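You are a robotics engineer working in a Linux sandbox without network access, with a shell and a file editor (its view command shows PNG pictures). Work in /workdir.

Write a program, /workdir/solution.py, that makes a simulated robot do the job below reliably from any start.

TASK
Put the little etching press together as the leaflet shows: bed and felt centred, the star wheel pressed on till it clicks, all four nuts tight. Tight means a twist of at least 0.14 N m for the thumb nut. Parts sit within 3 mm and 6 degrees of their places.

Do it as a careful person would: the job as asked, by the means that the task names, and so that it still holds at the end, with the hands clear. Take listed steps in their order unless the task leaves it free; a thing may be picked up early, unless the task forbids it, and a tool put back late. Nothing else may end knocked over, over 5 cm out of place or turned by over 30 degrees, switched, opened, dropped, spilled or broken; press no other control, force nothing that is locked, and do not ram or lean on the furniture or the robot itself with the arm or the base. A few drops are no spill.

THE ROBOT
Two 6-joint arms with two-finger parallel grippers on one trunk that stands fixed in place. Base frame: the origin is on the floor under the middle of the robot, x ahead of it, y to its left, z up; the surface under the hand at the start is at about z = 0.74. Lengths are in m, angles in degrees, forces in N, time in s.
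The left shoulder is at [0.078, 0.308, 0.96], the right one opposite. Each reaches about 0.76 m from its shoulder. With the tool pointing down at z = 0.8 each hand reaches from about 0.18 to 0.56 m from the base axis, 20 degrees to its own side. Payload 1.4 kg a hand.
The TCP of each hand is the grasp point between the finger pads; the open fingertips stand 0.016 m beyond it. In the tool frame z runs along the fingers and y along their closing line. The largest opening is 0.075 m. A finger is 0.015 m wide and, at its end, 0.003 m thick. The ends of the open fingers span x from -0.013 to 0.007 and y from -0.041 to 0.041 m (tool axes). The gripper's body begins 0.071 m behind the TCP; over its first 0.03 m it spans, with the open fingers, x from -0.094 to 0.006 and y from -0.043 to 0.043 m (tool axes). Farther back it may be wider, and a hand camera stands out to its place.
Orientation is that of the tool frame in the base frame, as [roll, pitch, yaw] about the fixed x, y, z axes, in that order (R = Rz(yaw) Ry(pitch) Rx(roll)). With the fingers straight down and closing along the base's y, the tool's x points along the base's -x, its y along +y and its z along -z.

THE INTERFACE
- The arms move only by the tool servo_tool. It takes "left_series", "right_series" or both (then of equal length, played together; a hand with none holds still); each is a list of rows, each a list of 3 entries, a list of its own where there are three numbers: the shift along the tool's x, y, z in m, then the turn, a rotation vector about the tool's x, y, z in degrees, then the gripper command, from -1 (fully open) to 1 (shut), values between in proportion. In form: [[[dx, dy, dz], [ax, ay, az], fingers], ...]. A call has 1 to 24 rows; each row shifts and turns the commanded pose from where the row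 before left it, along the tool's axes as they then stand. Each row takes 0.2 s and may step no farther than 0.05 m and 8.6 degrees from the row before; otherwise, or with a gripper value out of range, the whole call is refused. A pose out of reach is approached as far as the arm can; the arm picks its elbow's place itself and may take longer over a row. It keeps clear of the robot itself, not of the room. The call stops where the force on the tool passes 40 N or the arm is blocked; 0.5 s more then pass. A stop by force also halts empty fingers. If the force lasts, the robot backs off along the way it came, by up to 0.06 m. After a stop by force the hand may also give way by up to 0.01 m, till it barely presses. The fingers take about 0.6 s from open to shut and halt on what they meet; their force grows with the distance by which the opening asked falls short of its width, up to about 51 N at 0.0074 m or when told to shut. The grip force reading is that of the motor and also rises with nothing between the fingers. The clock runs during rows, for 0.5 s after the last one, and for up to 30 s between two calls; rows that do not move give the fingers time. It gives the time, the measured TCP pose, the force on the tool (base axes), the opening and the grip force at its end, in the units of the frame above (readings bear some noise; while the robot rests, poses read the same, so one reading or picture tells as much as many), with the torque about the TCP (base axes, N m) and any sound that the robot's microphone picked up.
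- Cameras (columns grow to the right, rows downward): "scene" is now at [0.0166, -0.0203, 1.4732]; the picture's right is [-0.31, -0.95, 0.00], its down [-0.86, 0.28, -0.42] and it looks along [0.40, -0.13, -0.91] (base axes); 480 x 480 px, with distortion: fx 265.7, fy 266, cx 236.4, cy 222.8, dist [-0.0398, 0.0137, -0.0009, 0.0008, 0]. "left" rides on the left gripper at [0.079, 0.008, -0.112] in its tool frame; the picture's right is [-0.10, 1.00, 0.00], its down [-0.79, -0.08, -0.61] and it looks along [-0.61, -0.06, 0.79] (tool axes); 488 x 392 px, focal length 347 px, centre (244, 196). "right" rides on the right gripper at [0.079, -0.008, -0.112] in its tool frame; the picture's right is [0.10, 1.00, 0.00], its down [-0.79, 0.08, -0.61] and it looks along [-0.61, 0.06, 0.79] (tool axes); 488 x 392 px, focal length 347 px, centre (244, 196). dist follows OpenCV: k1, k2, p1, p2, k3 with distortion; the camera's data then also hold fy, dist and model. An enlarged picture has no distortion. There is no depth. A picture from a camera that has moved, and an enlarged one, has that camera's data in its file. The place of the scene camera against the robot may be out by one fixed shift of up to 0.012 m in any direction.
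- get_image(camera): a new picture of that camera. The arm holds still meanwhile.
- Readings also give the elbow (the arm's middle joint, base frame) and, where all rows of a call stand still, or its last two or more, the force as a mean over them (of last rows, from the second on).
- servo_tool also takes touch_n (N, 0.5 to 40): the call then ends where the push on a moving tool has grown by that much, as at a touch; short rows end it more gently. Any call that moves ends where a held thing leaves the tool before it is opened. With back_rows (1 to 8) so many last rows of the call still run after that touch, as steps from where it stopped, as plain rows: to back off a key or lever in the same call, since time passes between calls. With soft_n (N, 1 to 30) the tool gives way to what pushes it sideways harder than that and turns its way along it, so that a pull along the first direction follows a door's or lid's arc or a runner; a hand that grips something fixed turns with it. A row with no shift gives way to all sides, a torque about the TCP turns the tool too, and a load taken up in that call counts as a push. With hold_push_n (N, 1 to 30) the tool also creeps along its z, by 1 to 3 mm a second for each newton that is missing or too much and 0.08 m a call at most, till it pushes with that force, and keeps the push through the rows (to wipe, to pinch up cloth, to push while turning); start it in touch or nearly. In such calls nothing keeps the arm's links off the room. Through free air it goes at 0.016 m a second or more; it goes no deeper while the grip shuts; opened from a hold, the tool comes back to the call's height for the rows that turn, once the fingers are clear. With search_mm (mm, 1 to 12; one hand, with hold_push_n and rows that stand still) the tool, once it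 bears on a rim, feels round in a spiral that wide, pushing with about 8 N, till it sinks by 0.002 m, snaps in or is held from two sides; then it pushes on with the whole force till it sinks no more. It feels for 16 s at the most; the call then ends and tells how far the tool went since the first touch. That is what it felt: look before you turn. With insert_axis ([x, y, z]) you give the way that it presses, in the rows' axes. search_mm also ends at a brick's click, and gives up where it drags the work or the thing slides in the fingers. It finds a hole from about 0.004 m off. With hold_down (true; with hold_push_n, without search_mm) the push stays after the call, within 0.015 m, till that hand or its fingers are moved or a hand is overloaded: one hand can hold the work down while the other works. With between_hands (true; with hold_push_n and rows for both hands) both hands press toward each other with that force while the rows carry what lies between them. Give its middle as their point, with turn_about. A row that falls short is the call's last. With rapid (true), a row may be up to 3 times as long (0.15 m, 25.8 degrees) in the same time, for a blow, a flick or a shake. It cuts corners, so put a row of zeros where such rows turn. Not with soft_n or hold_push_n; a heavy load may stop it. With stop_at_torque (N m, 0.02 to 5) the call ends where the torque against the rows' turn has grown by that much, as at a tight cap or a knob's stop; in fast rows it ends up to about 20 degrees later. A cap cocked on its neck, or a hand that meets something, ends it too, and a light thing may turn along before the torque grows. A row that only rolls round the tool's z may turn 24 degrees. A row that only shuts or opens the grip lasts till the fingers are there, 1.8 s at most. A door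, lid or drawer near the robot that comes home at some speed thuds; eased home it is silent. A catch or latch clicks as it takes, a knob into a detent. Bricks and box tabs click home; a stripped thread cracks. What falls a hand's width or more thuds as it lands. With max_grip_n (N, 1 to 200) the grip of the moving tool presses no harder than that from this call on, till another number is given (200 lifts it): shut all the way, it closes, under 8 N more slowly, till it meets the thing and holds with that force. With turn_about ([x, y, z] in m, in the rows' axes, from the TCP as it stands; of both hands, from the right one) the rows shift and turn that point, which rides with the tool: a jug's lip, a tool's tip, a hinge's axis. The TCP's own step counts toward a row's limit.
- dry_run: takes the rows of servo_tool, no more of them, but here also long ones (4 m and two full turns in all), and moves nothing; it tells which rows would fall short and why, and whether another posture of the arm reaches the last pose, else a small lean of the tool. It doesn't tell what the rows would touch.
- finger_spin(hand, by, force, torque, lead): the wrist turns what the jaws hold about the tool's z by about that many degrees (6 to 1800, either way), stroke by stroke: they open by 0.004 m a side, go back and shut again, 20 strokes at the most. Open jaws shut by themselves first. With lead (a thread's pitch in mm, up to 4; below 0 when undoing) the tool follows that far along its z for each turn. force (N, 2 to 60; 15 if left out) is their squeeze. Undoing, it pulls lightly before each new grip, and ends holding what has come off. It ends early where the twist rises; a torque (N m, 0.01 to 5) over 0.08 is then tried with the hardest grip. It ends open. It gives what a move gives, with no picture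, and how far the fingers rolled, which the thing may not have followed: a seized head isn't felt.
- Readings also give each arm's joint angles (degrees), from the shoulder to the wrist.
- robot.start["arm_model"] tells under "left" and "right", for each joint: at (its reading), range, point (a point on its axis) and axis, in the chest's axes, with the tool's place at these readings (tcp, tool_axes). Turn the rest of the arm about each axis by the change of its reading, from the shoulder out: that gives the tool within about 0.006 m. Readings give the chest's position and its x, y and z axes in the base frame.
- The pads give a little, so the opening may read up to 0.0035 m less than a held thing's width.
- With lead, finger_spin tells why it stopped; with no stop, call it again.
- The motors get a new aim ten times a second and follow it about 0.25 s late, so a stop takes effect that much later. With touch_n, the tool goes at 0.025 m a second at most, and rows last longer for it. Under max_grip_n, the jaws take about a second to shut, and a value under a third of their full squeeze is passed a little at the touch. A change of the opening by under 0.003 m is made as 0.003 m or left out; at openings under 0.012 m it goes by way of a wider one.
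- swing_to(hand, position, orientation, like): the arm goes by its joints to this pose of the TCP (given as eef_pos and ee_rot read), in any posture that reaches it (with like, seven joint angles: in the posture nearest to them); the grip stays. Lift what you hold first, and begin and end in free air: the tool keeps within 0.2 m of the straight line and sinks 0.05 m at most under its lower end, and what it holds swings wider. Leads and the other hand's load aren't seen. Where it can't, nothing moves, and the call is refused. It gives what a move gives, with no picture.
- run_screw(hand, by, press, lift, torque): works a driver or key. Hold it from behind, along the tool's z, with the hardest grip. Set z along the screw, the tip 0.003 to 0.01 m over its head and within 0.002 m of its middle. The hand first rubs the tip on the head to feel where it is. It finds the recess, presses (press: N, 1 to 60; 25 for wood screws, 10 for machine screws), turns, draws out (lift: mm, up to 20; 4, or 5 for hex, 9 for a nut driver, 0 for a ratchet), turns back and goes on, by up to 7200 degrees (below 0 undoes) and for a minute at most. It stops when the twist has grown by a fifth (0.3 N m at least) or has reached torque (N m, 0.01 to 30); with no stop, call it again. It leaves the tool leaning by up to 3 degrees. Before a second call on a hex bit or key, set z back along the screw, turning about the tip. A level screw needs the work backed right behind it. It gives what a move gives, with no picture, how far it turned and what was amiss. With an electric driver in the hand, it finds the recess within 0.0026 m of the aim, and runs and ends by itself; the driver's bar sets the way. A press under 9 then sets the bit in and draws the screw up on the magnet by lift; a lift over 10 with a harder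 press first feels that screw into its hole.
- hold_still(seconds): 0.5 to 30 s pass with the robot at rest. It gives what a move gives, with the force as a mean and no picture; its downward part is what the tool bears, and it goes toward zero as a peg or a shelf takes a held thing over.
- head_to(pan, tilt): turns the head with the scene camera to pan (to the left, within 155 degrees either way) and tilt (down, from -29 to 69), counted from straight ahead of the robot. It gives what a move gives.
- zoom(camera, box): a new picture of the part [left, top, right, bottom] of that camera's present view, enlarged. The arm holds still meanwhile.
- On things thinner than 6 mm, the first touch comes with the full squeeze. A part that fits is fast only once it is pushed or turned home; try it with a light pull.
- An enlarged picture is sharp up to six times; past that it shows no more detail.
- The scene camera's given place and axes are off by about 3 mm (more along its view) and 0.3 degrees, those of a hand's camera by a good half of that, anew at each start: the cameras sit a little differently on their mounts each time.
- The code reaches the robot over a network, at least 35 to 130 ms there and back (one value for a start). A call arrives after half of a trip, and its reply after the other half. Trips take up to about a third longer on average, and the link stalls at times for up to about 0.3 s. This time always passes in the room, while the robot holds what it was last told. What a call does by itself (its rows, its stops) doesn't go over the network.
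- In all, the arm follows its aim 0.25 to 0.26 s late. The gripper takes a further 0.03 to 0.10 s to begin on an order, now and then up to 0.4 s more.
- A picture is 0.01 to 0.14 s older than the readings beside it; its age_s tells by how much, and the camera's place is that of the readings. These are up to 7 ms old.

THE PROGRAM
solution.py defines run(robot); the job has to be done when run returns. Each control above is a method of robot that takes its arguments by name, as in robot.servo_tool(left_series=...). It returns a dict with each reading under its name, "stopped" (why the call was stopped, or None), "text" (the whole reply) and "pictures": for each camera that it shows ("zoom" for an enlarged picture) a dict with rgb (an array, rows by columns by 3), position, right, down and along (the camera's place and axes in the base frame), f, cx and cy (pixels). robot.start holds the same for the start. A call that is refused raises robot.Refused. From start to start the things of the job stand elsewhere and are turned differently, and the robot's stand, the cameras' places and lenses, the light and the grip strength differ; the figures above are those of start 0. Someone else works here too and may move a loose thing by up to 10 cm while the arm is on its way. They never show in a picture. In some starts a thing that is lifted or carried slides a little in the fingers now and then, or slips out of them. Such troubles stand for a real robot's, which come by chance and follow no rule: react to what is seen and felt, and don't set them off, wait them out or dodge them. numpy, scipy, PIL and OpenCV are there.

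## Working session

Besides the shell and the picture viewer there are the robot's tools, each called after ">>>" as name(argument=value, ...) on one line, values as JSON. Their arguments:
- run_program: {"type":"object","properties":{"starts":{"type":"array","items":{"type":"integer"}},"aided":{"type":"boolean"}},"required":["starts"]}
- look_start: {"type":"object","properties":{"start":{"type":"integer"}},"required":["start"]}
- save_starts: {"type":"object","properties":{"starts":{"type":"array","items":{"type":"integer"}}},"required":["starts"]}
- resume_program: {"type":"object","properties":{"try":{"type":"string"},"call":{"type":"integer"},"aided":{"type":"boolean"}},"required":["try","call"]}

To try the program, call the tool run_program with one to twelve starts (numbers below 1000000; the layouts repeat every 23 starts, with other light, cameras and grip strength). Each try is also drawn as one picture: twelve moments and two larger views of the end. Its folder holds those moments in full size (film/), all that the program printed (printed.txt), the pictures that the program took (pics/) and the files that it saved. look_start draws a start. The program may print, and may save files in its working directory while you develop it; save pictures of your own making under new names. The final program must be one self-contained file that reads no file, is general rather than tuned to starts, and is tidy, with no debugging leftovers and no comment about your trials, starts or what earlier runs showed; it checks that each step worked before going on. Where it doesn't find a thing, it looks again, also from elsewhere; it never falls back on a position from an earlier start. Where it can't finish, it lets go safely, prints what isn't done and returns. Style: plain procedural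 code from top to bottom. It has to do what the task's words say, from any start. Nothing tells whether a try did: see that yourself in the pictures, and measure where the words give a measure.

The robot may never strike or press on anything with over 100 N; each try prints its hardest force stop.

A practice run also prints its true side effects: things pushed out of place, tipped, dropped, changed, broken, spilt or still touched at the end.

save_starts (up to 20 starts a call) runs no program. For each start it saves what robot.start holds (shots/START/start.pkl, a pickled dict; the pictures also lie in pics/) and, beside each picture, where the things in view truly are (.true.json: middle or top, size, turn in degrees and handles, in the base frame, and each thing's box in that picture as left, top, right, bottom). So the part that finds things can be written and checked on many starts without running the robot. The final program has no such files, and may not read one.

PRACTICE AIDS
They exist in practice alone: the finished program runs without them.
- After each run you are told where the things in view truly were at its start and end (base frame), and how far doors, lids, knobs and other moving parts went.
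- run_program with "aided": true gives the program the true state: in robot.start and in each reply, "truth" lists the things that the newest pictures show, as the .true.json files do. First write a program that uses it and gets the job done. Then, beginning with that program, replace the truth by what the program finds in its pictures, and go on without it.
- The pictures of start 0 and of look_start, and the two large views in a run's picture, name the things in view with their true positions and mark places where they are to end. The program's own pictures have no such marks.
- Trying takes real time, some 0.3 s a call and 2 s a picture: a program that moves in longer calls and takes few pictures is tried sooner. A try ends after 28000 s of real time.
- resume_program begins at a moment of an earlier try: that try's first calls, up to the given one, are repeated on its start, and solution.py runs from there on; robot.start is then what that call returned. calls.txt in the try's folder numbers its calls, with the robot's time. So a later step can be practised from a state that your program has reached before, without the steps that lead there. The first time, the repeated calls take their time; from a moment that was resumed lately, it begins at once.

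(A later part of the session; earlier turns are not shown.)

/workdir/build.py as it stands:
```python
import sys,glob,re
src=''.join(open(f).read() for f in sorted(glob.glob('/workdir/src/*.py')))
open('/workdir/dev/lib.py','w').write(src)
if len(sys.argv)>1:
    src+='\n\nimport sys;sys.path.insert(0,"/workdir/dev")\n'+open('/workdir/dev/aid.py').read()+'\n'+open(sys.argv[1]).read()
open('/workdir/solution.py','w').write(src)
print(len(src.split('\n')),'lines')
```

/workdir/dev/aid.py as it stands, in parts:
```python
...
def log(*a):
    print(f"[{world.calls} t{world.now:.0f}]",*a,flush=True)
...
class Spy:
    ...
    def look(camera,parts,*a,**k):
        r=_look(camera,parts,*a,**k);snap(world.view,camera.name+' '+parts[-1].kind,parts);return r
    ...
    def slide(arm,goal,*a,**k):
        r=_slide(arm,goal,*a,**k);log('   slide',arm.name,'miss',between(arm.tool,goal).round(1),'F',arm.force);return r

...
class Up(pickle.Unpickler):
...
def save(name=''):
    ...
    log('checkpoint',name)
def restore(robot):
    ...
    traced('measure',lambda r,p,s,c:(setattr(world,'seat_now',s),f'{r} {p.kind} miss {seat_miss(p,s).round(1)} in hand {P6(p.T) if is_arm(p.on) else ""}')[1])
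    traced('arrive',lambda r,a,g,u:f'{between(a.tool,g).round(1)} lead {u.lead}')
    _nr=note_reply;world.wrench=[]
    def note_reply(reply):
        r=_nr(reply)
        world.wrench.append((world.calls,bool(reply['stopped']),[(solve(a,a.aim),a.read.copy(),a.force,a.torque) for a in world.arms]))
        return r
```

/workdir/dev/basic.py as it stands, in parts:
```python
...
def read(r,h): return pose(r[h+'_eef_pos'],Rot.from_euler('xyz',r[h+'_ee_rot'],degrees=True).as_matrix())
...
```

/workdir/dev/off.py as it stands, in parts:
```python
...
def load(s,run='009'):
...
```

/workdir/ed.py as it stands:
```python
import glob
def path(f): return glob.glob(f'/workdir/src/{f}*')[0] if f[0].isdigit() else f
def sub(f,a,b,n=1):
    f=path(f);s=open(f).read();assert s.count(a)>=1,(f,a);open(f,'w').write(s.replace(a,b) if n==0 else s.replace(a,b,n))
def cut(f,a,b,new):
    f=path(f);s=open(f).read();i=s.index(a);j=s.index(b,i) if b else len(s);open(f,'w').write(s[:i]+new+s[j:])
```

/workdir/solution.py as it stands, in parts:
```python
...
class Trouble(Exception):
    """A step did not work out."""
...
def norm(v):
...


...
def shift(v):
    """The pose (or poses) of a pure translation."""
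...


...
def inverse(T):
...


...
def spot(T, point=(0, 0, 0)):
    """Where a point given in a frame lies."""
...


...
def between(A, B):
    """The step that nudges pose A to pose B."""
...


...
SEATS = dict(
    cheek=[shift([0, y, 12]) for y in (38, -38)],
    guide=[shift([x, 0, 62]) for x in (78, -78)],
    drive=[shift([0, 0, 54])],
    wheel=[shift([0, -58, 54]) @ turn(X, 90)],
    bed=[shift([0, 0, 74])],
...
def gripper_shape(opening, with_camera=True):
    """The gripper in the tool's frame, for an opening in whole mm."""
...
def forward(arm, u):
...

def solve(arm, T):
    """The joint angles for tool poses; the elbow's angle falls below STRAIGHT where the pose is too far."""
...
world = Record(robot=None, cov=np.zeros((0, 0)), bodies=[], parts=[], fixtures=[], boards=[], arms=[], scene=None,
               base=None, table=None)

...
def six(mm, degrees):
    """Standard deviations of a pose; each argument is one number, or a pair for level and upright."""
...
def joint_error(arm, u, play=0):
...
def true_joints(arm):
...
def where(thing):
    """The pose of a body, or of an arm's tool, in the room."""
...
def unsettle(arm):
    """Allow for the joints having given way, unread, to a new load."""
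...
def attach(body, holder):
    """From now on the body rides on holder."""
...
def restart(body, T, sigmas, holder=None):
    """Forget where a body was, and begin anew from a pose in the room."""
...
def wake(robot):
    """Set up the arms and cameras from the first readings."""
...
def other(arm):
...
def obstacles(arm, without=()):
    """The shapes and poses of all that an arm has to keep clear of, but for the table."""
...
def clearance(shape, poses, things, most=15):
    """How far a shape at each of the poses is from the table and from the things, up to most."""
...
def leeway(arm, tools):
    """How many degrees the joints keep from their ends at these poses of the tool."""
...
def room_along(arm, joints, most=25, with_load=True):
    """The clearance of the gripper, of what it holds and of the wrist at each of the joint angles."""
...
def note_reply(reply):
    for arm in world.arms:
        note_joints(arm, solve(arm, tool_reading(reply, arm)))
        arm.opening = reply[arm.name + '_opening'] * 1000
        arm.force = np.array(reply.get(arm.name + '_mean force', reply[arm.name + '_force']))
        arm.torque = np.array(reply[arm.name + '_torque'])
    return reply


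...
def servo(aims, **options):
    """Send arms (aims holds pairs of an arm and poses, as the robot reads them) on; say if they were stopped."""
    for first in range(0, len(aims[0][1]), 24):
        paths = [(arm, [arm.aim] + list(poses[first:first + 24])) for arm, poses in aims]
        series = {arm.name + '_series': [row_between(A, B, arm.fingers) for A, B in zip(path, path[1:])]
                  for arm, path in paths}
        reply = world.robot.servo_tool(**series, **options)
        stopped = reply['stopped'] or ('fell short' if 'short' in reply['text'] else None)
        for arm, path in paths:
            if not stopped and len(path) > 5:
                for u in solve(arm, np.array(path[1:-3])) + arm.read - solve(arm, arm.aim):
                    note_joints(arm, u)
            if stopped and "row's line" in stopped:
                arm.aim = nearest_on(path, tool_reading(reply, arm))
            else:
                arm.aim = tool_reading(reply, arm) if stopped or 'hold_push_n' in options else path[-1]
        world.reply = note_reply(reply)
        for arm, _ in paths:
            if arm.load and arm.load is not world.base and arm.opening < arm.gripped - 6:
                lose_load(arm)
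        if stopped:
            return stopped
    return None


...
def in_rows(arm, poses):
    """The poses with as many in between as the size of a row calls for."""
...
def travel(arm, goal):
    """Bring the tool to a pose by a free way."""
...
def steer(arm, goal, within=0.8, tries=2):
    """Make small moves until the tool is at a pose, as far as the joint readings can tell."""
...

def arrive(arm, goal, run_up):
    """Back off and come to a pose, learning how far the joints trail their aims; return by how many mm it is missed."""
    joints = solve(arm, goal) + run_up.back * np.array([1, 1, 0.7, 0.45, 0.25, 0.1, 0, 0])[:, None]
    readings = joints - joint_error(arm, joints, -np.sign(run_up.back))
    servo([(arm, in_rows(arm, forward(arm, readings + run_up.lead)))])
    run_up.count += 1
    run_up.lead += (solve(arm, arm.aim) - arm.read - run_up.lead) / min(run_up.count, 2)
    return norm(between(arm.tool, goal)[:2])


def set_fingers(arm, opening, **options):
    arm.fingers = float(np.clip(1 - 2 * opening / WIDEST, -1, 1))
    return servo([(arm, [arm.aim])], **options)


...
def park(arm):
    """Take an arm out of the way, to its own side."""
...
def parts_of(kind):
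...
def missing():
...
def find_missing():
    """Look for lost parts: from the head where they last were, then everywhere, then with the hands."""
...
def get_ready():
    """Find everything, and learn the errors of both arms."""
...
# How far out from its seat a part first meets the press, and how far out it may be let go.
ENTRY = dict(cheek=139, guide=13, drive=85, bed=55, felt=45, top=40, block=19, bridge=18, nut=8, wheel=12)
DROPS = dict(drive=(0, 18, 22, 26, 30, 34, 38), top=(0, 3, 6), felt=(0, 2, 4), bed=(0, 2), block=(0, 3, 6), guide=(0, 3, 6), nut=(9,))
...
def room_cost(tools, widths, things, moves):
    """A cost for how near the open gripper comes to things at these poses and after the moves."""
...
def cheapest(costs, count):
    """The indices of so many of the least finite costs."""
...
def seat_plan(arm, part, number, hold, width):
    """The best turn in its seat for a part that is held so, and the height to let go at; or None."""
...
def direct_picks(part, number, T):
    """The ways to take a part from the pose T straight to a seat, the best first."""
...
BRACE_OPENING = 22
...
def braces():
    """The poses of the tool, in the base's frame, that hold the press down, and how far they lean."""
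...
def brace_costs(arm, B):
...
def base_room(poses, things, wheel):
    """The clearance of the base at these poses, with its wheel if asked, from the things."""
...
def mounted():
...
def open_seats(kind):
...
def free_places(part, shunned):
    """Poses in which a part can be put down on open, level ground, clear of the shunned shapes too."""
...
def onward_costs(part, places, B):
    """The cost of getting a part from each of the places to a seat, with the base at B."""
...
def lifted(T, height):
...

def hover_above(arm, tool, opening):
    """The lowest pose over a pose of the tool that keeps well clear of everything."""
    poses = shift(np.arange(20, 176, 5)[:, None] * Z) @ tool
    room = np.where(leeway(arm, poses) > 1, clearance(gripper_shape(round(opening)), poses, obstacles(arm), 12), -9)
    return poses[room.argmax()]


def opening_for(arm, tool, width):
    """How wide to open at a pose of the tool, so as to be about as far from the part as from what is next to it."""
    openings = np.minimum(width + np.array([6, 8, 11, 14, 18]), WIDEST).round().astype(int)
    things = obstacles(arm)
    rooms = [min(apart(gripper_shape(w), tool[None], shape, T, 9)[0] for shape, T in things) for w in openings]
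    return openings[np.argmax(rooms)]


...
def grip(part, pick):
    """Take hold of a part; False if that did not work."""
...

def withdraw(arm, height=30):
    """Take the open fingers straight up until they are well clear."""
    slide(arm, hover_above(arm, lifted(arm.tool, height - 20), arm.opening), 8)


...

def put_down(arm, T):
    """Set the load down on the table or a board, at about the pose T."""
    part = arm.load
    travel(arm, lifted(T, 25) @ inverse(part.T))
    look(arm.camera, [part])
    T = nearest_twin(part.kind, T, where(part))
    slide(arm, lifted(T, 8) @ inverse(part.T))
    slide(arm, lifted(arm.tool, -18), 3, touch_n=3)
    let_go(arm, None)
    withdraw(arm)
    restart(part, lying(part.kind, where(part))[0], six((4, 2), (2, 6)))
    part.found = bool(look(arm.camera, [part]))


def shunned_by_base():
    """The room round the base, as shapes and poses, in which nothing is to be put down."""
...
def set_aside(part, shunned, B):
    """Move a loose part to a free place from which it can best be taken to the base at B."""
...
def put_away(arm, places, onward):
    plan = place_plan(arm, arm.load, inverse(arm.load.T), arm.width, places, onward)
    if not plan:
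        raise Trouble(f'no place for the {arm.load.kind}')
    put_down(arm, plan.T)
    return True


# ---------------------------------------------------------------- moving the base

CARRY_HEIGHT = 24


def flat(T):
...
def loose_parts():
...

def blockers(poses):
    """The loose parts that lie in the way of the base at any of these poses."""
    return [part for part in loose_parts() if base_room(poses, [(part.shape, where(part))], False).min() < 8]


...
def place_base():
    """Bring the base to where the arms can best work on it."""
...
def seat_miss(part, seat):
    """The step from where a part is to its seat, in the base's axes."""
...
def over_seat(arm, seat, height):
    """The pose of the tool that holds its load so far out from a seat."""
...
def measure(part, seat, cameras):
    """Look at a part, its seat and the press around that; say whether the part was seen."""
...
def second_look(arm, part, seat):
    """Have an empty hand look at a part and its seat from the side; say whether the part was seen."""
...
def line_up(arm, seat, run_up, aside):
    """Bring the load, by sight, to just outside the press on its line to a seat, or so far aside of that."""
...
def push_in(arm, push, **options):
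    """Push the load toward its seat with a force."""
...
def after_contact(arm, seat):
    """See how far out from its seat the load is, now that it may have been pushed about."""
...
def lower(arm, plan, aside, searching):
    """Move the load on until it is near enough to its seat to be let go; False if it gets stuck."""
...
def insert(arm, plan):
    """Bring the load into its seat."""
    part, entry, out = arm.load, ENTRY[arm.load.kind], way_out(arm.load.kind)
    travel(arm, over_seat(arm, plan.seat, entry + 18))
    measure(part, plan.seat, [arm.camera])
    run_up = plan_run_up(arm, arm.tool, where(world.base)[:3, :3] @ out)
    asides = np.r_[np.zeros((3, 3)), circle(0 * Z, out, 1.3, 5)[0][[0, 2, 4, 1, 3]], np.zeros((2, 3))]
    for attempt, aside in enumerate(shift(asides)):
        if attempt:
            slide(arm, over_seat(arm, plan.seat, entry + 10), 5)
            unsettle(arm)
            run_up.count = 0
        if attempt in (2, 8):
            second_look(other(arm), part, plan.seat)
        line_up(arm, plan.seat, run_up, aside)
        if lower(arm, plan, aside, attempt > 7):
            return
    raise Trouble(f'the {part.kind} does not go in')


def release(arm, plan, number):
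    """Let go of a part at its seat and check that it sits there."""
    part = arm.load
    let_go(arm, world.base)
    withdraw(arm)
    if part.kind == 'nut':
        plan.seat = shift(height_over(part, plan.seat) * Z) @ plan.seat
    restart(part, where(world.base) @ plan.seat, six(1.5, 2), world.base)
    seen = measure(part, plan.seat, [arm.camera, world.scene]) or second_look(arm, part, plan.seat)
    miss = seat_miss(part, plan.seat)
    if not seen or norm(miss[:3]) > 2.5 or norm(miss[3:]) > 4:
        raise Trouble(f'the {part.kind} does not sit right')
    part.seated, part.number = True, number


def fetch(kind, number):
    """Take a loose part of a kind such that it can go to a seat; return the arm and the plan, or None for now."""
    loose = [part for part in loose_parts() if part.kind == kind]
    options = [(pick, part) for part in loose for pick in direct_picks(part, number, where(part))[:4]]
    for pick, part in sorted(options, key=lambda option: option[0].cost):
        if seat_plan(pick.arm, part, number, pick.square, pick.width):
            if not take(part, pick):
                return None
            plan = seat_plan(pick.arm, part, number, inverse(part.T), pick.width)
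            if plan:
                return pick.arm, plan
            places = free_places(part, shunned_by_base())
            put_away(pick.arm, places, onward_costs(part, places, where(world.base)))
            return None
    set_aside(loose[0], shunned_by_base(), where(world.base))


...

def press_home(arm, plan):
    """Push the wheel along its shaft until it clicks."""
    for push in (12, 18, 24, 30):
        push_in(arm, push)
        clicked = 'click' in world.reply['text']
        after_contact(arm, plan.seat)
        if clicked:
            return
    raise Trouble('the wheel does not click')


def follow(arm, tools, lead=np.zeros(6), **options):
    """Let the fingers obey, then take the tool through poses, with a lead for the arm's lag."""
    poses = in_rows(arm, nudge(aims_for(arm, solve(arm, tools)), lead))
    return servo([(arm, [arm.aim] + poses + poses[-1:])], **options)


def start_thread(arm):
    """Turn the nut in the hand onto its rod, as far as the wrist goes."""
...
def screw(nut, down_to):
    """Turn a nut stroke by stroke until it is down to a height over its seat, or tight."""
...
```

```bash
cd /workdir; cat > /tmp/e1.py <<'EOF'
from ed import *
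sub('40',"base=None, table=None)","base=None, table=None, clicks=0)")
sub('60',"""        arm.torque = np.array(reply[arm.name + '_torque'])
    return reply""","""        arm.torque = np.array(reply[arm.name + '_torque'])
    world.clicks += any('heard' in line and ('snap' in line or 'click' in line) for line in reply['text'].splitlines())
    return reply""")
sub('60',"        world.reply = note_reply(reply)\n","        note_reply(reply)\n")
cut('60',"def arrive(","def set_fingers",'''def arrive(arm, goal, run_up):
    """Back off and come to a pose, learning how far the joints trail their aims; return by how many mm it is missed."""
    joints = solve(arm, goal) + run_up.back * np.array([1, 1, 0.7, 0.45, 0.25, 0.1, 0, 0])[:, None]
    readings = joints - joint_error(arm, joints, -np.sign(run_up.back))
    servo([(arm, in_rows(arm, forward(arm, readings + run_up.lead)))])
    run_up.count += 1
    aimed = solve(arm, arm.aim)
    arm.aim = forward(arm, aimed - (aimed - arm.read - run_up.lead) / min(run_up.count, 2))
    return norm(between(arm.tool, goal)[:2])


''')
cut('75',"def hover_above(","def opening_for",'''def hover_above(arm, tool, opening):
    """The lowest pose over a pose of the tool in which it, and what it holds, keeps well clear of everything."""
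    poses, things = lifted(tool, np.arange(20, 176, 5)[:, None]), obstacles(arm)
    room = clearance(gripper_shape(round(opening)), poses, things, 12)
    if arm.load:
        room = np.minimum(room, clearance(arm.load.shape, poses @ arm.load.T, things, 12))
    return poses[np.where(leeway(arm, poses) > 1, room, -99).argmax()]


''')
cut('75',"def withdraw(","def put_down",'''def withdraw(arm):
    """Take a hand up until it is well clear; empty fingers first go back along themselves where that is freer."""
    steps = np.arange(3, 31, 3)[:, None]
    up, back = (room_along(arm, solve(arm, shift(steps * way) @ arm.tool), 3, False).min() for way in (Z, -arm.tool[:3, 2]))
    if back > up + 1 and not arm.load:
        slide(arm, arm.tool @ shift(-25 * Z), 8)
    slide(arm, hover_above(arm, lifted(arm.tool, 10), arm.opening), 6 if arm.load else 8)


def take(part, pick):
    """Grip a part, lift it and see how it sits in the fingers; False if that did not work."""
    if not grip(part, pick):
        return False
    withdraw(pick.arm)
    unsettle(pick.arm)
    look(pick.arm.camera, [part])
    return True


''')
sub('75',"""    put_down(arm, plan.T)
    return True
""","""    put_down(arm, plan.T)
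    return True


def stow(arm):
    \"\"\"Put the load down where it can best be taken up again.\"\"\"
    places = free_places(arm.load, shunned_by_base())
    put_away(arm, places, onward_costs(arm.load, places, where(world.base)))
""")
sub('80','''def blockers(poses):
    """The loose parts that lie in the way of the base at any of these poses."""
    return [part for part in loose_parts() if base_room(poses, [(part.shape, where(part))], False).min() < 8]''',
'''def blockers(poses, wheel=False):
    """The loose parts that lie in the way of the base, with its wheel if asked, at any of these poses."""
    return [part for part in loose_parts() if base_room(poses, [(part.shape, where(part))], wheel).min() < 8]''')
cut('85',"    for attempt, aside in enumerate(shift(asides)):","def release",'''    for attempt, aside in enumerate(shift(asides)):
        if attempt in (2, 8):
            second_look(other(arm), part, plan.seat)
        line_up(arm, plan.seat, run_up, aside)
        if lower(arm, plan, aside, attempt > (0 if part.kind == 'wheel' else 7)):
            return
        slide(arm, over_seat(arm, plan.seat, entry + 10), 5)
        unsettle(arm)
        run_up.count = 0
    raise Trouble(f'the {part.kind} does not go in')


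''')
cut('85',"    restart(part, where(world.base) @ plan.seat","def fetch",'''    restart(part, where(world.base) @ plan.seat, six(1.5, 2), world.base)
    seen = measure(part, plan.seat, [arm.camera, world.scene]) or second_look(arm, part, plan.seat)
    miss = seat_miss(part, plan.seat)
    if not seen or norm(miss[:3]) > 2.5 or norm(miss[3:]) > dict(bridge=9).get(part.kind, 4):
        attach(part, None)
        part.found = seen
        raise Trouble(f'the {part.kind} does not sit right')
    part.seated, part.number = True, number


''')
cut('85',"def fetch(",None,'''def fetch(loose, number):
    """Take one of some loose parts such that it can go to a seat; return the arm and the plan, or None for now."""
    options = [(pick, part) for part in loose for pick in direct_picks(part, number, where(part))[:4]]
    for pick, part in sorted(options, key=lambda option: option[0].cost):
        if seat_plan(pick.arm, part, number, pick.square, pick.width):
            if not take(part, pick):
                return None
            plan = seat_plan(pick.arm, part, number, inverse(part.T), pick.width)
            return (pick.arm, plan) if plan else stow(pick.arm)
    set_aside(loose[0], shunned_by_base(), where(world.base))


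def advance(kind):
    """Do the next thing that brings a part of a kind nearer to its seat."""
    find_missing()
    strays = blockers(where(world.base)[None], kind == 'wheel')
    loose = strays[:1] or [part for part in loose_parts() if part.kind == kind]
    if not loose:
        raise Trouble(f'a {kind} is not to be found')
    if loose[0].kind != kind:
        return set_aside(loose[0], shunned_by_base(), where(world.base))
    number, clicks = open_seats(kind)[0], world.clicks
    fetched = fetch(loose, number)
    if fetched:
        arm, plan = fetched
        part = arm.load
        insert(arm, plan)
        if kind == 'wheel':
            press_home(arm, plan, clicks)
        if kind == 'nut':
            start_thread(arm)
        release(arm, plan, number)
        if kind == 'nut':
            screw(part, 0.5)
''')
cut('87',"def press_home","def follow",'''def hold_down(arm):
    """Press the base onto the table with an empty hand, if it can get there."""
    tools = where(world.base) @ braces()[0]
    room = room_cost(lifted(tools, 8), np.full(len(tools), BRACE_OPENING - 7), obstacles(arm), [20 * Z, 45 * Z])
    for i in cheapest(brace_costs(arm, where(world.base)) + room, 1):
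        set_fingers(arm, BRACE_OPENING)
        travel(arm, lifted(tools[i], 45))
        look(arm.camera, [world.base] + parts_of('cheek'))
        steer(arm, lifted(where(world.base) @ braces()[0][i], 30), 1.5)
        steer(arm, lifted(where(world.base) @ braces()[0][i], 7), 1.5)
        slide(arm, lifted(arm.tool, -14), 3, touch_n=4)
        servo([(arm, [arm.aim] * 8)], hold_push_n=25, hold_down=True)
        return True
    return False


def press_home(arm, plan, clicks):
    """Push the wheel along its shaft, harder and harder, until there has been one more click."""
    braced = False
    for push in (12, 18, 23, 27, 30, 30):
        if world.clicks == clicks:
            braced = braced or push > 20 and hold_down(other(arm))
            push_in(arm, push)
    push_in(arm, 1)
    if braced:
        withdraw(other(arm))
        park(other(arm))
    after_contact(arm, plan.seat)
    if world.clicks == clicks:
        slide(arm, over_seat(arm, plan.seat, ENTRY['wheel'] + 15), 3, touch_n=12)
        if after_contact(arm, plan.seat) > 4:
            raise Trouble('the wheel does not click')


''')
sub('20',"wheel=[shift([0, -58, 54])","wheel=[shift([0, -57, 54])")
sub('70',"wheel=12)","wheel=13)")
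open('/workdir/src/90_job.py','w').write('''

# ---------------------------------------------------------------- the job

def free_hands():
    """Put down what the hands hold, and take them out of the way."""
    for arm in world.arms:
        if room_along(arm, true_joints(arm)[None])[0] < 12:
            withdraw(arm)
        if arm.load:
            stow(arm)
        park(arm)


def assemble():
    """Go on with the job from wherever it stands."""
    if not mounted():
        place_base()
    for kind in SEATS:
        for _ in range(5 * len(SEATS[kind]) + 5):
            if open_seats(kind):
                advance(kind)
        if open_seats(kind):
            raise Trouble(f'no headway with the {kind}')
    for _ in range(2):
        for nut in parts_of('nut'):
            screw(nut, -9)
''')
EOF
python3 /tmp/e1.py
cat > dev/x_go.py <<'EOF'
import traceback
_adv=advance
def advance(kind):
    if kind==open('/workdir/dev/stop.txt').read().strip(): raise KeyboardInterrupt
    _adv(kind);save(kind)
def run(robot):
    if not restore(robot):
        wake(Spy(robot));get_ready();log(world.red,[spot(b.T) for b in world.boards],[p.kind for p in missing()]);save()
    for attempt in range(5):
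        try:
            if attempt: free_hands()
            assemble();break
        except (Trouble,robot.Refused) as t:
            log('TROUBLE',t);traceback.print_exc(limit=-3,file=sys.stdout);save('trouble')
        except KeyboardInterrupt: break
    free_hands();save('end')
EOF
sed -i "s/traced('arrive',lambda r,a,g,u:f'{between(a.tool,g).round(1)} lead {u.lead}')/traced('arrive',lambda r,a,g,u:f'{between(a.tool,g).round(1)}');traced('hold_down',lambda r,a:f'{r} F {a.force}')/" dev/aid.py
python3 build.py dev/x_go.py; python3 -m pyflakes solution.py 2>&1 | head; cat dev/off.py | head -40; cat dev/plan.py
```

```text
2654 lines
python3.13: No module named pyflakes
from lib import *
exec(open('/workdir/dev/aid.py').read())
import lib
def reset():
    world.cov=np.zeros((0,0))
    for k in ('bodies','parts','fixtures','boards','arms'): setattr(world,k,[])
    world.base=None
def load(s,run='009'):
    st,tiles,truth,reply,wide=pickle.load(open(f'/workdir/runs/{run}_start{s}/cap.pkl','rb'))
    reset()
    class R: start=st
    wake(R);note_reply(reply)
    T={}
    for tl in truth:
        for t in tl or []: T[(t['name'],tuple(t['centre']))]=t
    return tiles,list(T.values()),wide
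def mosaic(tiles,f=1200):
    spans=np.array([[(np.array(c)-[t['cx'],t['cy']])/t['f']*f for c in ([0,0],t['rgb'].shape[1::-1])] for t in tiles])
    low=np.floor(spans[:,0].min(0));size=np.ceil(spans[:,1].max(0)-low).astype(int)
    rgb=np.zeros((size[1],size[0],3),np.uint8)
    for t,(a,b) in zip(tiles,spans-low):
        k=f/t['f'];i,j=np.ceil(a+2).astype(int),np.floor(b-2).astype(int)
        M=np.array([[k,0,0],[0,k,0]]);M[:,2]=a-i+0.5*k-0.5
        rgb[i[1]:j[1],i[0]:j[0]]=cv2.warpAffine(t['rgb'],M,tuple(map(int,j-i)),flags=cv2.INTER_CUBIC,borderMode=cv2.BORDER_REPLICATE)
    return make_view(world.scene,rgb,f,-low)
if __name__=='__main__':
    ims=[]
    for s in (3,16):
        tiles,truth,wide=load(s);v=mosaic(tiles);print(v.size,[round(t['f']) for t in tiles],[t['name'] for t in truth]);ims.append(cv2.resize(v.rgb,None,fx=.65,fy=.65,interpolation=cv2.INTER_AREA))
    sheet(ims,'/tmp/a.png',1)
from off import *
from col import truth_pose
import json,glob
STAND={0:(0,0),1:(0,50),7:(50,50),13:(50,100),10:(100,100),2:(100,150),16:(150,150),4:(100,200),3:(100,250)}
def scene(s,yaw=0):
    reset();st=pickle.load(open('/workdir/shots/0/start.pkl','rb'))
    class R: start=st
    wake(R)
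    for a in world.arms:
        a.read=solve(a,shift([200,500*a.side,1010])@pointing(40*a.side,10));a.tool=forward(a,a.read)
    d=np.r_[STAND[s],0];world.d=d
    for c in ((440,110),(445,-410)): world.boards.append(add_body(shift(np.r_[c,TABLE]+d),six(1,1),shape=make_shape([box(-150,150,-120,120,0,9)],4)))
    world.fixtures.append(Record(shape=make_shape([box(630,1000,-420,30,740,1020)],50),T=shift(d),on=None,found=True))
    world.rim=np.array([[245,-900,740],[245,700,740],[1000,700,740],[1000,-900,740.]])+d;world.table=ConvexHull(world.rim[:,:2]).equations
    def P(k,x,y,z,yaw):
        p=add_body(shift(np.r_[x,y,z]+d)@turn(Z,yaw),six(1,1),kind=k,shape=SHAPES[k],found=True,seated=False,number=None);world.parts.append(p);return p
    world.base=P('base',450,-150,744,yaw)
    for y in (60,170): P('cheek',555,y,749,90)
    for y in (28,80): P('guide',400,y,756,90)
    P('drive',382,-327,764,-90);P('wheel',335,-480,749,45);P('bed',552,-415,762,90);P('felt',470,-445,759.5,90);P('top',385,-389,764,90)
    P('block',381,218,763,144);P('block',395,140,763,90)
    for y in (60,170): P('bridge',475,y,762,90)
    for x,y in ((297,223),(295,171),(438,120),(330,60)): P('nut',x,y,756,0)
if __name__=='__main__':
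  for k in SEATS:
    t0=time.time();n=len(grasps(k).costs);print(k,n,[len(ways(k,i).costs) for i in range(len(SEATS[k]))],np.round(ways(k,0).costs.min(),1),round(time.time()-t0),end='; ',flush=True)
  print()
  for a in sys.argv[1:]:
    s,yaw=map(int,a.split(':'));scene(s,yaw);t0=time.time();world.stances=stances();world.stance_costs={};o=[f'{len(world.stances)}']
    for kind in SEATS:
      while open_seats(kind):
        now,B=next_step(kind)
        if len(B): B=world.base.T=B[0];o.append(f"MOVE({B[0,3]:.0f},{B[1,3]:.0f},{np.arctan2(B[1,0],B[0,0])/RAD:.0f}) {time.time()-t0:.0f}s");continue
        n=now[0];p=[p for p in parts_of(kind) if not p.seated][0]
        c=direct_picks(p,n,where(p))
        if c: c=c[0];q=seat_plan(c.arm,p,n,c.square,c.width);o.append(f"{kind} {c.arm.name[0]}{c.cost:.0f}"+(f" d{q.drop:.0f}" if q and q.drop else '' if q else ' NOSEAT'))
        else:
            pl=free_places(p,[]);ow=onward_costs(p,pl,where(world.base));c=detour_picks(p,pl,ow) if len(pl) else [];o.append(f"{kind} VIA({len(pl)}) "+(f"{c[0].arm.name[0]}{c[0].cost:.0f}" if c else 'NONE'))
        p.T=SEATS[kind][n];p.on=world.base;p.seated=True;p.number=n
    print(s,STAND[s],' | '.join(o),f'{time.time()-t0:.0f}s',flush=True)
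```

```bash
cd /workdir; python3 - <<'EOF'
from ed import *
sub('87',"    push_in(arm, 1)\n","")
EOF
python3 build.py dev/x_go.py; python3 -c "import ast;ast.parse(open('solution.py').read())"; cat dev/stop.txt
```

```text
2653 lines
none
```

>>> run_program(starts=[0,1,12])

```text
start 0: the program ran to its end; ended at 1168 s after 562 calls; force stops 0; side effects: none; picture: runs/031_start0/film.png
truly, at the start (base frame, m): press base middle [0.382, -0.159, 0.817], turned -4.0 degrees; side cheek middle [0.555, 0.17, 0.805], turned -90.0 degrees; pressure block middle [0.381, 0.218, 0.763], turned 144.0 degrees; bridge bar middle [0.475, 0.17, 0.762], turned -90.0 degrees; guide roller middle [0.4, 0.08, 0.756], turned -90.0 degrees; side cheek middle [0.555, 0.06, 0.805], turned -90.0 degrees; pressure block middle [0.295, 0.095, 0.763], turned -94.0 degrees; bridge bar middle [0.475, 0.06, 0.762], turned -90.0 degrees; guide roller middle [0.4, 0.028, 0.756], turned -90.0 degrees; long drive roller middle [0.38, -0.327, 0.764], turned -93.0 degrees; black top roller middle [0.389, -0.389, 0.764], turned -93.0 degrees; press bed middle [0.56, -0.415, 0.762], turned -93.0 degrees; press felt middle [0.476, -0.441, 0.759], turned -93.0 degrees; star wheel middle [0.321, -0.507, 0.765], turned 99.0 degrees; thumb nut middle [0.297, 0.223, 0.756], turned 25.0 degrees; thumb nut middle [0.295, 0.171, 0.756], turned -135.0 degrees
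truly, at the end (base frame, m): press base middle [0.352, -0.074, 0.817], turned 0.0 degrees; side cheek middle [0.352, -0.035, 0.812], turned -180.0 degrees; pressure block middle [0.381, 0.218, 0.763], turned 144.0 degrees; bridge bar middle [0.475, 0.17, 0.762], turned -90.0 degrees; guide roller middle [0.4, 0.08, 0.756], turned -90.0 degrees; side cheek middle [0.367, 0.332, 0.796], turned -119.0 degrees; pressure block middle [0.295, 0.095, 0.763], turned -94.0 degrees; bridge bar middle [0.475, 0.06, 0.762], turned -90.0 degrees; guide roller middle [0.4, 0.028, 0.756], turned -90.0 degrees; long drive roller middle [0.38, -0.327, 0.764], turned -93.0 degrees; black top roller middle [0.389, -0.389, 0.764], turned -93.0 degrees; press bed middle [0.56, -0.415, 0.762], turned -93.0 degrees; press felt middle [0.476, -0.441, 0.759], turned -93.0 degrees; star wheel middle [0.321, -0.507, 0.765], turned 99.0 degrees; thumb nut middle [0.297, 0.223, 0.756], turned 25.0 degrees; thumb nut middle [0.295, 0.171, 0.756], turned -135.0 degrees
2.9 -4.   0.9 -0.8 -0.1] 
[555 t1143]    see right cheek True 0.80 n38 s1.5 [-1.2  1.8  1.3  0.1  0.  -0. ] 
[555 t1143]    see right bridge True 0.84 n155 s1.8 [ 6.1 -1.6 -1.6  1.9 -2.2  1.2] 
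[555 t1143]    see right bridge True 0.70 n64 s1.5 [ 4.7  0.7 -0.9 -1.7 -2.3 -0.7] 
[555 t1143]    see right guide True 0.72 n98 s2.2 [ 4.2 -1.1 -1.5 10.7 -0.1 -0.9] 
[555 t1143]    see right guide True 0.79 n58 s1.2 [ 4.5 -1.8 -1.3  0.1  2.1 -0.3] 
[555 t1143]    see right block True 0.73 n73 s0.8 [ 3.3 -1.9  1.  -0.1  1.2  0.2] 
[555 t1143]    see right block True 0.78 n141 s1.8 [-1.8  0.9 -1.3  0.1  0.  -0.1] 
[555 t1143]    see right nut True 0.75 n57 s1.2 [ 0.7 -0.5  0.2  0.  -0.  -0.1] 
[555 t1143]    see right nut True 0.73 n52 s0.5 [-0.5  1.8 -1.4  0.   0.  -0. ] 
[555 t1143]    see right nut False 0.69 n24 s3.0 [ 1.6 -4.   2.5 -0.4 -0.  -0.1] 
[560 t1160]    see left base True 0.64 n170 s3.8 [-17.4   0.3  -2.7   0.1   0.1   0.4] 
[560 t1160]    see left bridge True 0.84 n121 s1.8 [-4.9  1.7  0.8 -0.8 -3.2 -0.6] 
[560 t1160]    see left bridge True 0.85 n137 s2.1 [-5.3 -0.3  4.9  3.3  0.5  0.4] 
[560 t1160]    see left guide True 0.76 n89 s3.2 [-4.3 -0.2 -1.7  0.6  1.3  0.8] 
[560 t1160]    see left guide False 0.64 n36 s3.5 [-3.1 -1.5  0.7  0.1 -1.2 -0.5] 
[560 t1160]    see left block True 0.75 n122 s0.9 [-3.7  0.9 -2.8  0.2 -0.6 -1.3] 
[562 t1168] better_stances [array([344., -70.,   0.]), array([344., -90.,   0.])] 
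[562 t1168] TROUBLE no way to take the cheek
Traceback (most recent call last):
  File "solution.py", line 2399, in advance
    fetched = fetch(loose, number)
  File "solution.py", line 2386, in fetch
    set_aside(loose[0], shunned_by_base(), where(world.base))
    ~~~~~~~~~^^^^^^^^^^^^^^^^^^^^^^^^^^^^^^^^^^^^^^^^^^^^^^^^
  File "solution.py", line 2063, in set_aside
    raise Trouble(f'no way to take the {part.kind}')
<run_path>.Trouble: no way to take the cheek
[562 t1168] checkpoint trouble
[562 t1168] better_stances [] 
[562 t1168] TROUBLE no way to take the cheek
Traceback (most recent call last):
  File "solution.py", line 2399, in advance
    fetched = fetch(loose, number)
  File "solution.py", line 2386, in fetch
    set_aside(loose[0], shunned_by_base(), where(world.base))
    ~~~~~~~~~^^^^^^^^^^^^^^^^^^^^^^^^^^^^^^^^^^^^^^^^^^^^^^^^
  File "solution.py", line 2063, in set_aside
    raise Trouble(f'no way to take the {part.kind}')
<run_path>.Trouble: no way to take the cheek
[562 t1168] checkpoint trouble
[562 t1168] checkpoint end

start 1: the program ran to its end; ended at 768 s after 432 calls; force stops 0; side effects: none; picture: runs/031_start1/film.png
truly, at the start (base frame, m): press base middle [0.46, -0.132, 0.817], turned -164.0 degrees; side cheek middle [0.555, 0.22, 0.805], turned -90.0 degrees; pressure block middle [0.418, 0.247, 0.763], turned 62.0 degrees; bridge bar middle [0.475, 0.22, 0.762], turned -90.0 degrees; guide roller middle [0.4, 0.13, 0.756], turned -90.0 degrees; side cheek middle [0.555, 0.11, 0.805], turned -90.0 degrees; pressure block middle [0.379, 0.194, 0.763], turned -86.0 degrees; bridge bar middle [0.475, 0.11, 0.762], turned -90.0 degrees; guide roller middle [0.4, 0.078, 0.756], turned -90.0 degrees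; long drive roller middle [0.362, -0.271, 0.764], turned -93.0 degrees; black top roller middle [0.37, -0.334, 0.764], turned -93.0 degrees; press bed middle [0.541, -0.36, 0.762], turned -93.0 degrees; press felt middle [0.457, -0.386, 0.759], turned -93.0 degrees; star wheel middle [0.346, -0.42, 0.765], turned -48.0 degrees; thumb nut middle [0.326, 0.201, 0.756], turned 40.0 degrees; thumb nut middle [0.431, 0.191, 0.756], turned -91.0 degrees
truly, at the end (base frame, m): press base middle [0.351, -0.051, 0.817], turned -164.0 degrees; side cheek middle [0.34, -0.015, 0.812], turned -164.0 degrees; pressure block middle [0.419, 0.249, 0.763], turned 62.0 degrees; bridge bar middle [0.475, 0.221, 0.762], turned -91.0 degrees; guide roller middle [0.277, -0.073, 0.806], turned -164.0 degrees; side cheek middle [0.361, -0.088, 0.812], turned -164.0 degrees; pressure block middle [0.379, 0.196, 0.763], turned -86.0 degrees; bridge bar middle [0.474, 0.111, 0.762], turned -91.0 degrees; guide roller middle [0.426, -0.03, 0.806], turned 16.0 degrees; long drive roller middle [0.348, -0.042, 0.798], turned -164.0 degrees; black top roller middle [0.37, -0.334, 0.764], turned -93.0 degrees; press bed middle [0.541, -0.36, 0.762], turned -93.0 degrees; press felt middle [0.457, -0.386, 0.759], turned -93.0 degrees; star wheel middle [0.329, 0.025, 0.794], turned -33.0 degrees; thumb nut middle [0.326, 0.204, 0.756], turned 40.0 degrees; thumb nut middle [0.431, 0.193, 0.756], turned -92.0 degrees
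 True 0.83 n44 s1.2 [-2.1 -3.   3.4 -0.2  0.3  0.1] 
[431 t762]    see right base True 0.75 n566 s2.0 [-0.3  0.3 -0.8  0.1 -0.1 -0.2] 
[431 t762]    see right bridge False 0.00 n0  
[431 t762]    see right bridge False 0.00 n0  
[431 t762]    see right block False 0.77 n10 s1.3 [ 1.   4.1 -1.6  0.1 -0.   0.1] 
[431 t762]    see right block True 0.77 n49 s1.1 [-3.5  3.8 -2.1 -0.8  1.  -4.1] 
[431 t762]    see right nut False 0.00 n0  
[431 t762]    see right nut False 0.00 n0  
[432 t768] TROUBLE no way to take the wheel
Traceback (most recent call last):
  File "solution.py", line 2399, in advance
    fetched = fetch(loose, number)
  File "solution.py", line 2386, in fetch
    set_aside(loose[0], shunned_by_base(), where(world.base))
    ~~~~~~~~~^^^^^^^^^^^^^^^^^^^^^^^^^^^^^^^^^^^^^^^^^^^^^^^^
  File "solution.py", line 2063, in set_aside
    raise Trouble(f'no way to take the {part.kind}')
<run_path>.Trouble: no way to take the wheel
[432 t768] checkpoint trouble
[432 t768] TROUBLE no way to take the wheel
Traceback (most recent call last):
  File "solution.py", line 2399, in advance
    fetched = fetch(loose, number)
  File "solution.py", line 2386, in fetch
    set_aside(loose[0], shunned_by_base(), where(world.base))
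    ~~~~~~~~~^^^^^^^^^^^^^^^^^^^^^^^^^^^^^^^^^^^^^^^^^^^^^^^^
  File "solution.py", line 2063, in set_aside
    raise Trouble(f'no way to take the {part.kind}')
<run_path>.Trouble: no way to take the wheel
[432 t768] checkpoint trouble
[432 t768] TROUBLE no way to take the wheel
Traceback (most recent call last):
  File "solution.py", line 2399, in advance
    fetched = fetch(loose, number)
  File "solution.py", line 2386, in fetch
    set_aside(loose[0], shunned_by_base(), where(world.base))
    ~~~~~~~~~^^^^^^^^^^^^^^^^^^^^^^^^^^^^^^^^^^^^^^^^^^^^^^^^
  File "solution.py", line 2063, in set_aside
    raise Trouble(f'no way to take the {part.kind}')
<run_path>.Trouble: no way to take the wheel
[432 t768] checkpoint trouble
[432 t768] TROUBLE no way to take the wheel
Traceback (most recent call last):
  File "solution.py", line 2399, in advance
    fetched = fetch(loose, number)
  File "solution.py", line 2386, in fetch
    set_aside(loose[0], shunned_by_base(), where(world.base))
    ~~~~~~~~~^^^^^^^^^^^^^^^^^^^^^^^^^^^^^^^^^^^^^^^^^^^^^^^^
  File "solution.py", line 2063, in set_aside
    raise Trouble(f'no way to take the {part.kind}')
<run_path>.Trouble: no way to take the wheel
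[432 t768] checkpoint trouble
[432 t768] checkpoint end

start 12: the program ran to its end; ended at 546 s after 300 calls; force stops 0; side effects: none; picture: runs/031_start12/film.png
truly, at the start (base frame, m): press base middle [0.456, -0.107, 0.817], turned -142.0 degrees; side cheek middle [0.555, 0.22, 0.805], turned -90.0 degrees; pressure block middle [0.375, 0.274, 0.763], turned 28.0 degrees; bridge bar middle [0.475, 0.22, 0.762], turned -90.0 degrees; guide roller middle [0.4, 0.13, 0.756], turned -90.0 degrees; side cheek middle [0.555, 0.11, 0.805], turned -90.0 degrees; pressure block middle [0.395, 0.19, 0.763], turned -90.0 degrees; bridge bar middle [0.284, 0.159, 0.753], turned -177.0 degrees; guide roller middle [0.4, 0.078, 0.756], turned -90.0 degrees; long drive roller middle [0.366, -0.282, 0.764], turned -91.0 degrees; black top roller middle [0.376, -0.344, 0.764], turned -91.0 degrees; press bed middle [0.547, -0.365, 0.762], turned -91.0 degrees; press felt middle [0.464, -0.394, 0.759], turned -91.0 degrees; star wheel middle [0.319, -0.434, 0.765], turned 94.0 degrees; thumb nut middle [0.438, 0.17, 0.756], turned 129.0 degrees; thumb nut middle [0.304, 0.265, 0.756], turned -98.0 degrees
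truly, at the end (base frame, m): press base middle [0.343, -0.069, 0.817], turned -178.0 degrees; side cheek middle [0.345, -0.107, 0.812], turned -178.0 degrees; pressure block middle [0.375, 0.274, 0.763], turned 28.0 degrees; bridge bar middle [0.475, 0.22, 0.762], turned -90.0 degrees; guide roller middle [0.47, 0.13, 0.756], turned 88.0 degrees; side cheek middle [0.343, -0.032, 0.812], turned -178.0 degrees; pressure block middle [0.395, 0.19, 0.763], turned -90.0 degrees; bridge bar middle [0.284, 0.159, 0.753], turned -177.0 degrees; guide roller middle [0.265, -0.072, 0.806], turned -178.0 degrees; long drive roller middle [0.366, -0.282, 0.764], turned -91.0 degrees; black top roller middle [0.376, -0.344, 0.764], turned -91.0 degrees; press bed middle [0.547, -0.365, 0.762], turned -91.0 degrees; press felt middle [0.464, -0.394, 0.759], turned -91.0 degrees; star wheel middle [0.319, -0.434, 0.765], turned 94.0 degrees; thumb nut middle [0.438, 0.17, 0.756], turned 129.0 degrees; thumb nut middle [0.304, 0.265, 0.756], turned -98.0 degrees
 t531] arrive [ 0.3 -0.6  0.2 -0.2 -0.2 -0. ] 
[296 t533]   STOP servo_tool stopped in row 6 (left hand): touch
[296 t533]    slide left miss [ 0.1 -0.5 -4.6 -0.6 -0.2 -0.1] F [-1.6  0.2  4.5]
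[297 t534]    slide left miss [-1.6  0.8  2.6  0.   0.1  0.1] F [ 0.4 -0.1 -1.9]
[297 t534] grip guide left False cost 14.2 open 19.5 hold [ -2.   7.  13. 109. 104. -19.] lean 29 
[297 t534] checkpoint guide
[297 t534] TROUBLE no way to take the guide
Traceback (most recent call last):
  File "solution.py", line 2399, in advance
    fetched = fetch(loose, number)
  File "solution.py", line 2386, in fetch
    set_aside(loose[0], shunned_by_base(), where(world.base))
    ~~~~~~~~~^^^^^^^^^^^^^^^^^^^^^^^^^^^^^^^^^^^^^^^^^^^^^^^^
  File "solution.py", line 2063, in set_aside
    raise Trouble(f'no way to take the {part.kind}')
<run_path>.Trouble: no way to take the guide
[297 t534] checkpoint trouble
[298 t539]    slide left miss [ 0.1  0.1 -0.3 -0.  -0.1  0. ] F [-0.5  0.4 -2. ]
[300 t546] TROUBLE no way to take the guide
Traceback (most recent call last):
  File "solution.py", line 2399, in advance
    fetched = fetch(loose, number)
  File "solution.py", line 2386, in fetch
    set_aside(loose[0], shunned_by_base(), where(world.base))
    ~~~~~~~~~^^^^^^^^^^^^^^^^^^^^^^^^^^^^^^^^^^^^^^^^^^^^^^^^
  File "solution.py", line 2063, in set_aside
    raise Trouble(f'no way to take the {part.kind}')
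<run_path>.Trouble: no way to take the guide
[300 t546] checkpoint trouble
[300 t546] TROUBLE no way to take the guide
Traceback (most recent call last):
  File "solution.py", line 2399, in advance
    fetched = fetch(loose, number)
  File "solution.py", line 2386, in fetch
    set_aside(loose[0], shunned_by_base(), where(world.base))
    ~~~~~~~~~^^^^^^^^^^^^^^^^^^^^^^^^^^^^^^^^^^^^^^^^^^^^^^^^
  File "solution.py", line 2063, in set_aside
    raise Trouble(f'no way to take the {part.kind}')
<run_path>.Trouble: no way to take the guide
[300 t546] checkpoint trouble
[300 t546] TROUBLE no way to take the guide
Traceback (most recent call last):
  File "solution.py", line 2399, in advance
    fetched = fetch(loose, number)
  File "solution.py", line 2386, in fetch
    set_aside(loose[0], shunned_by_base(), where(world.base))
    ~~~~~~~~~^^^^^^^^^^^^^^^^^^^^^^^^^^^^^^^^^^^^^^^^^^^^^^^^
  File "solution.py", line 2063, in set_aside
    raise Trouble(f'no way to take the {part.kind}')
<run_path>.Trouble: no way to take the guide
[300 t546] checkpoint trouble
[300 t546] checkpoint end
```

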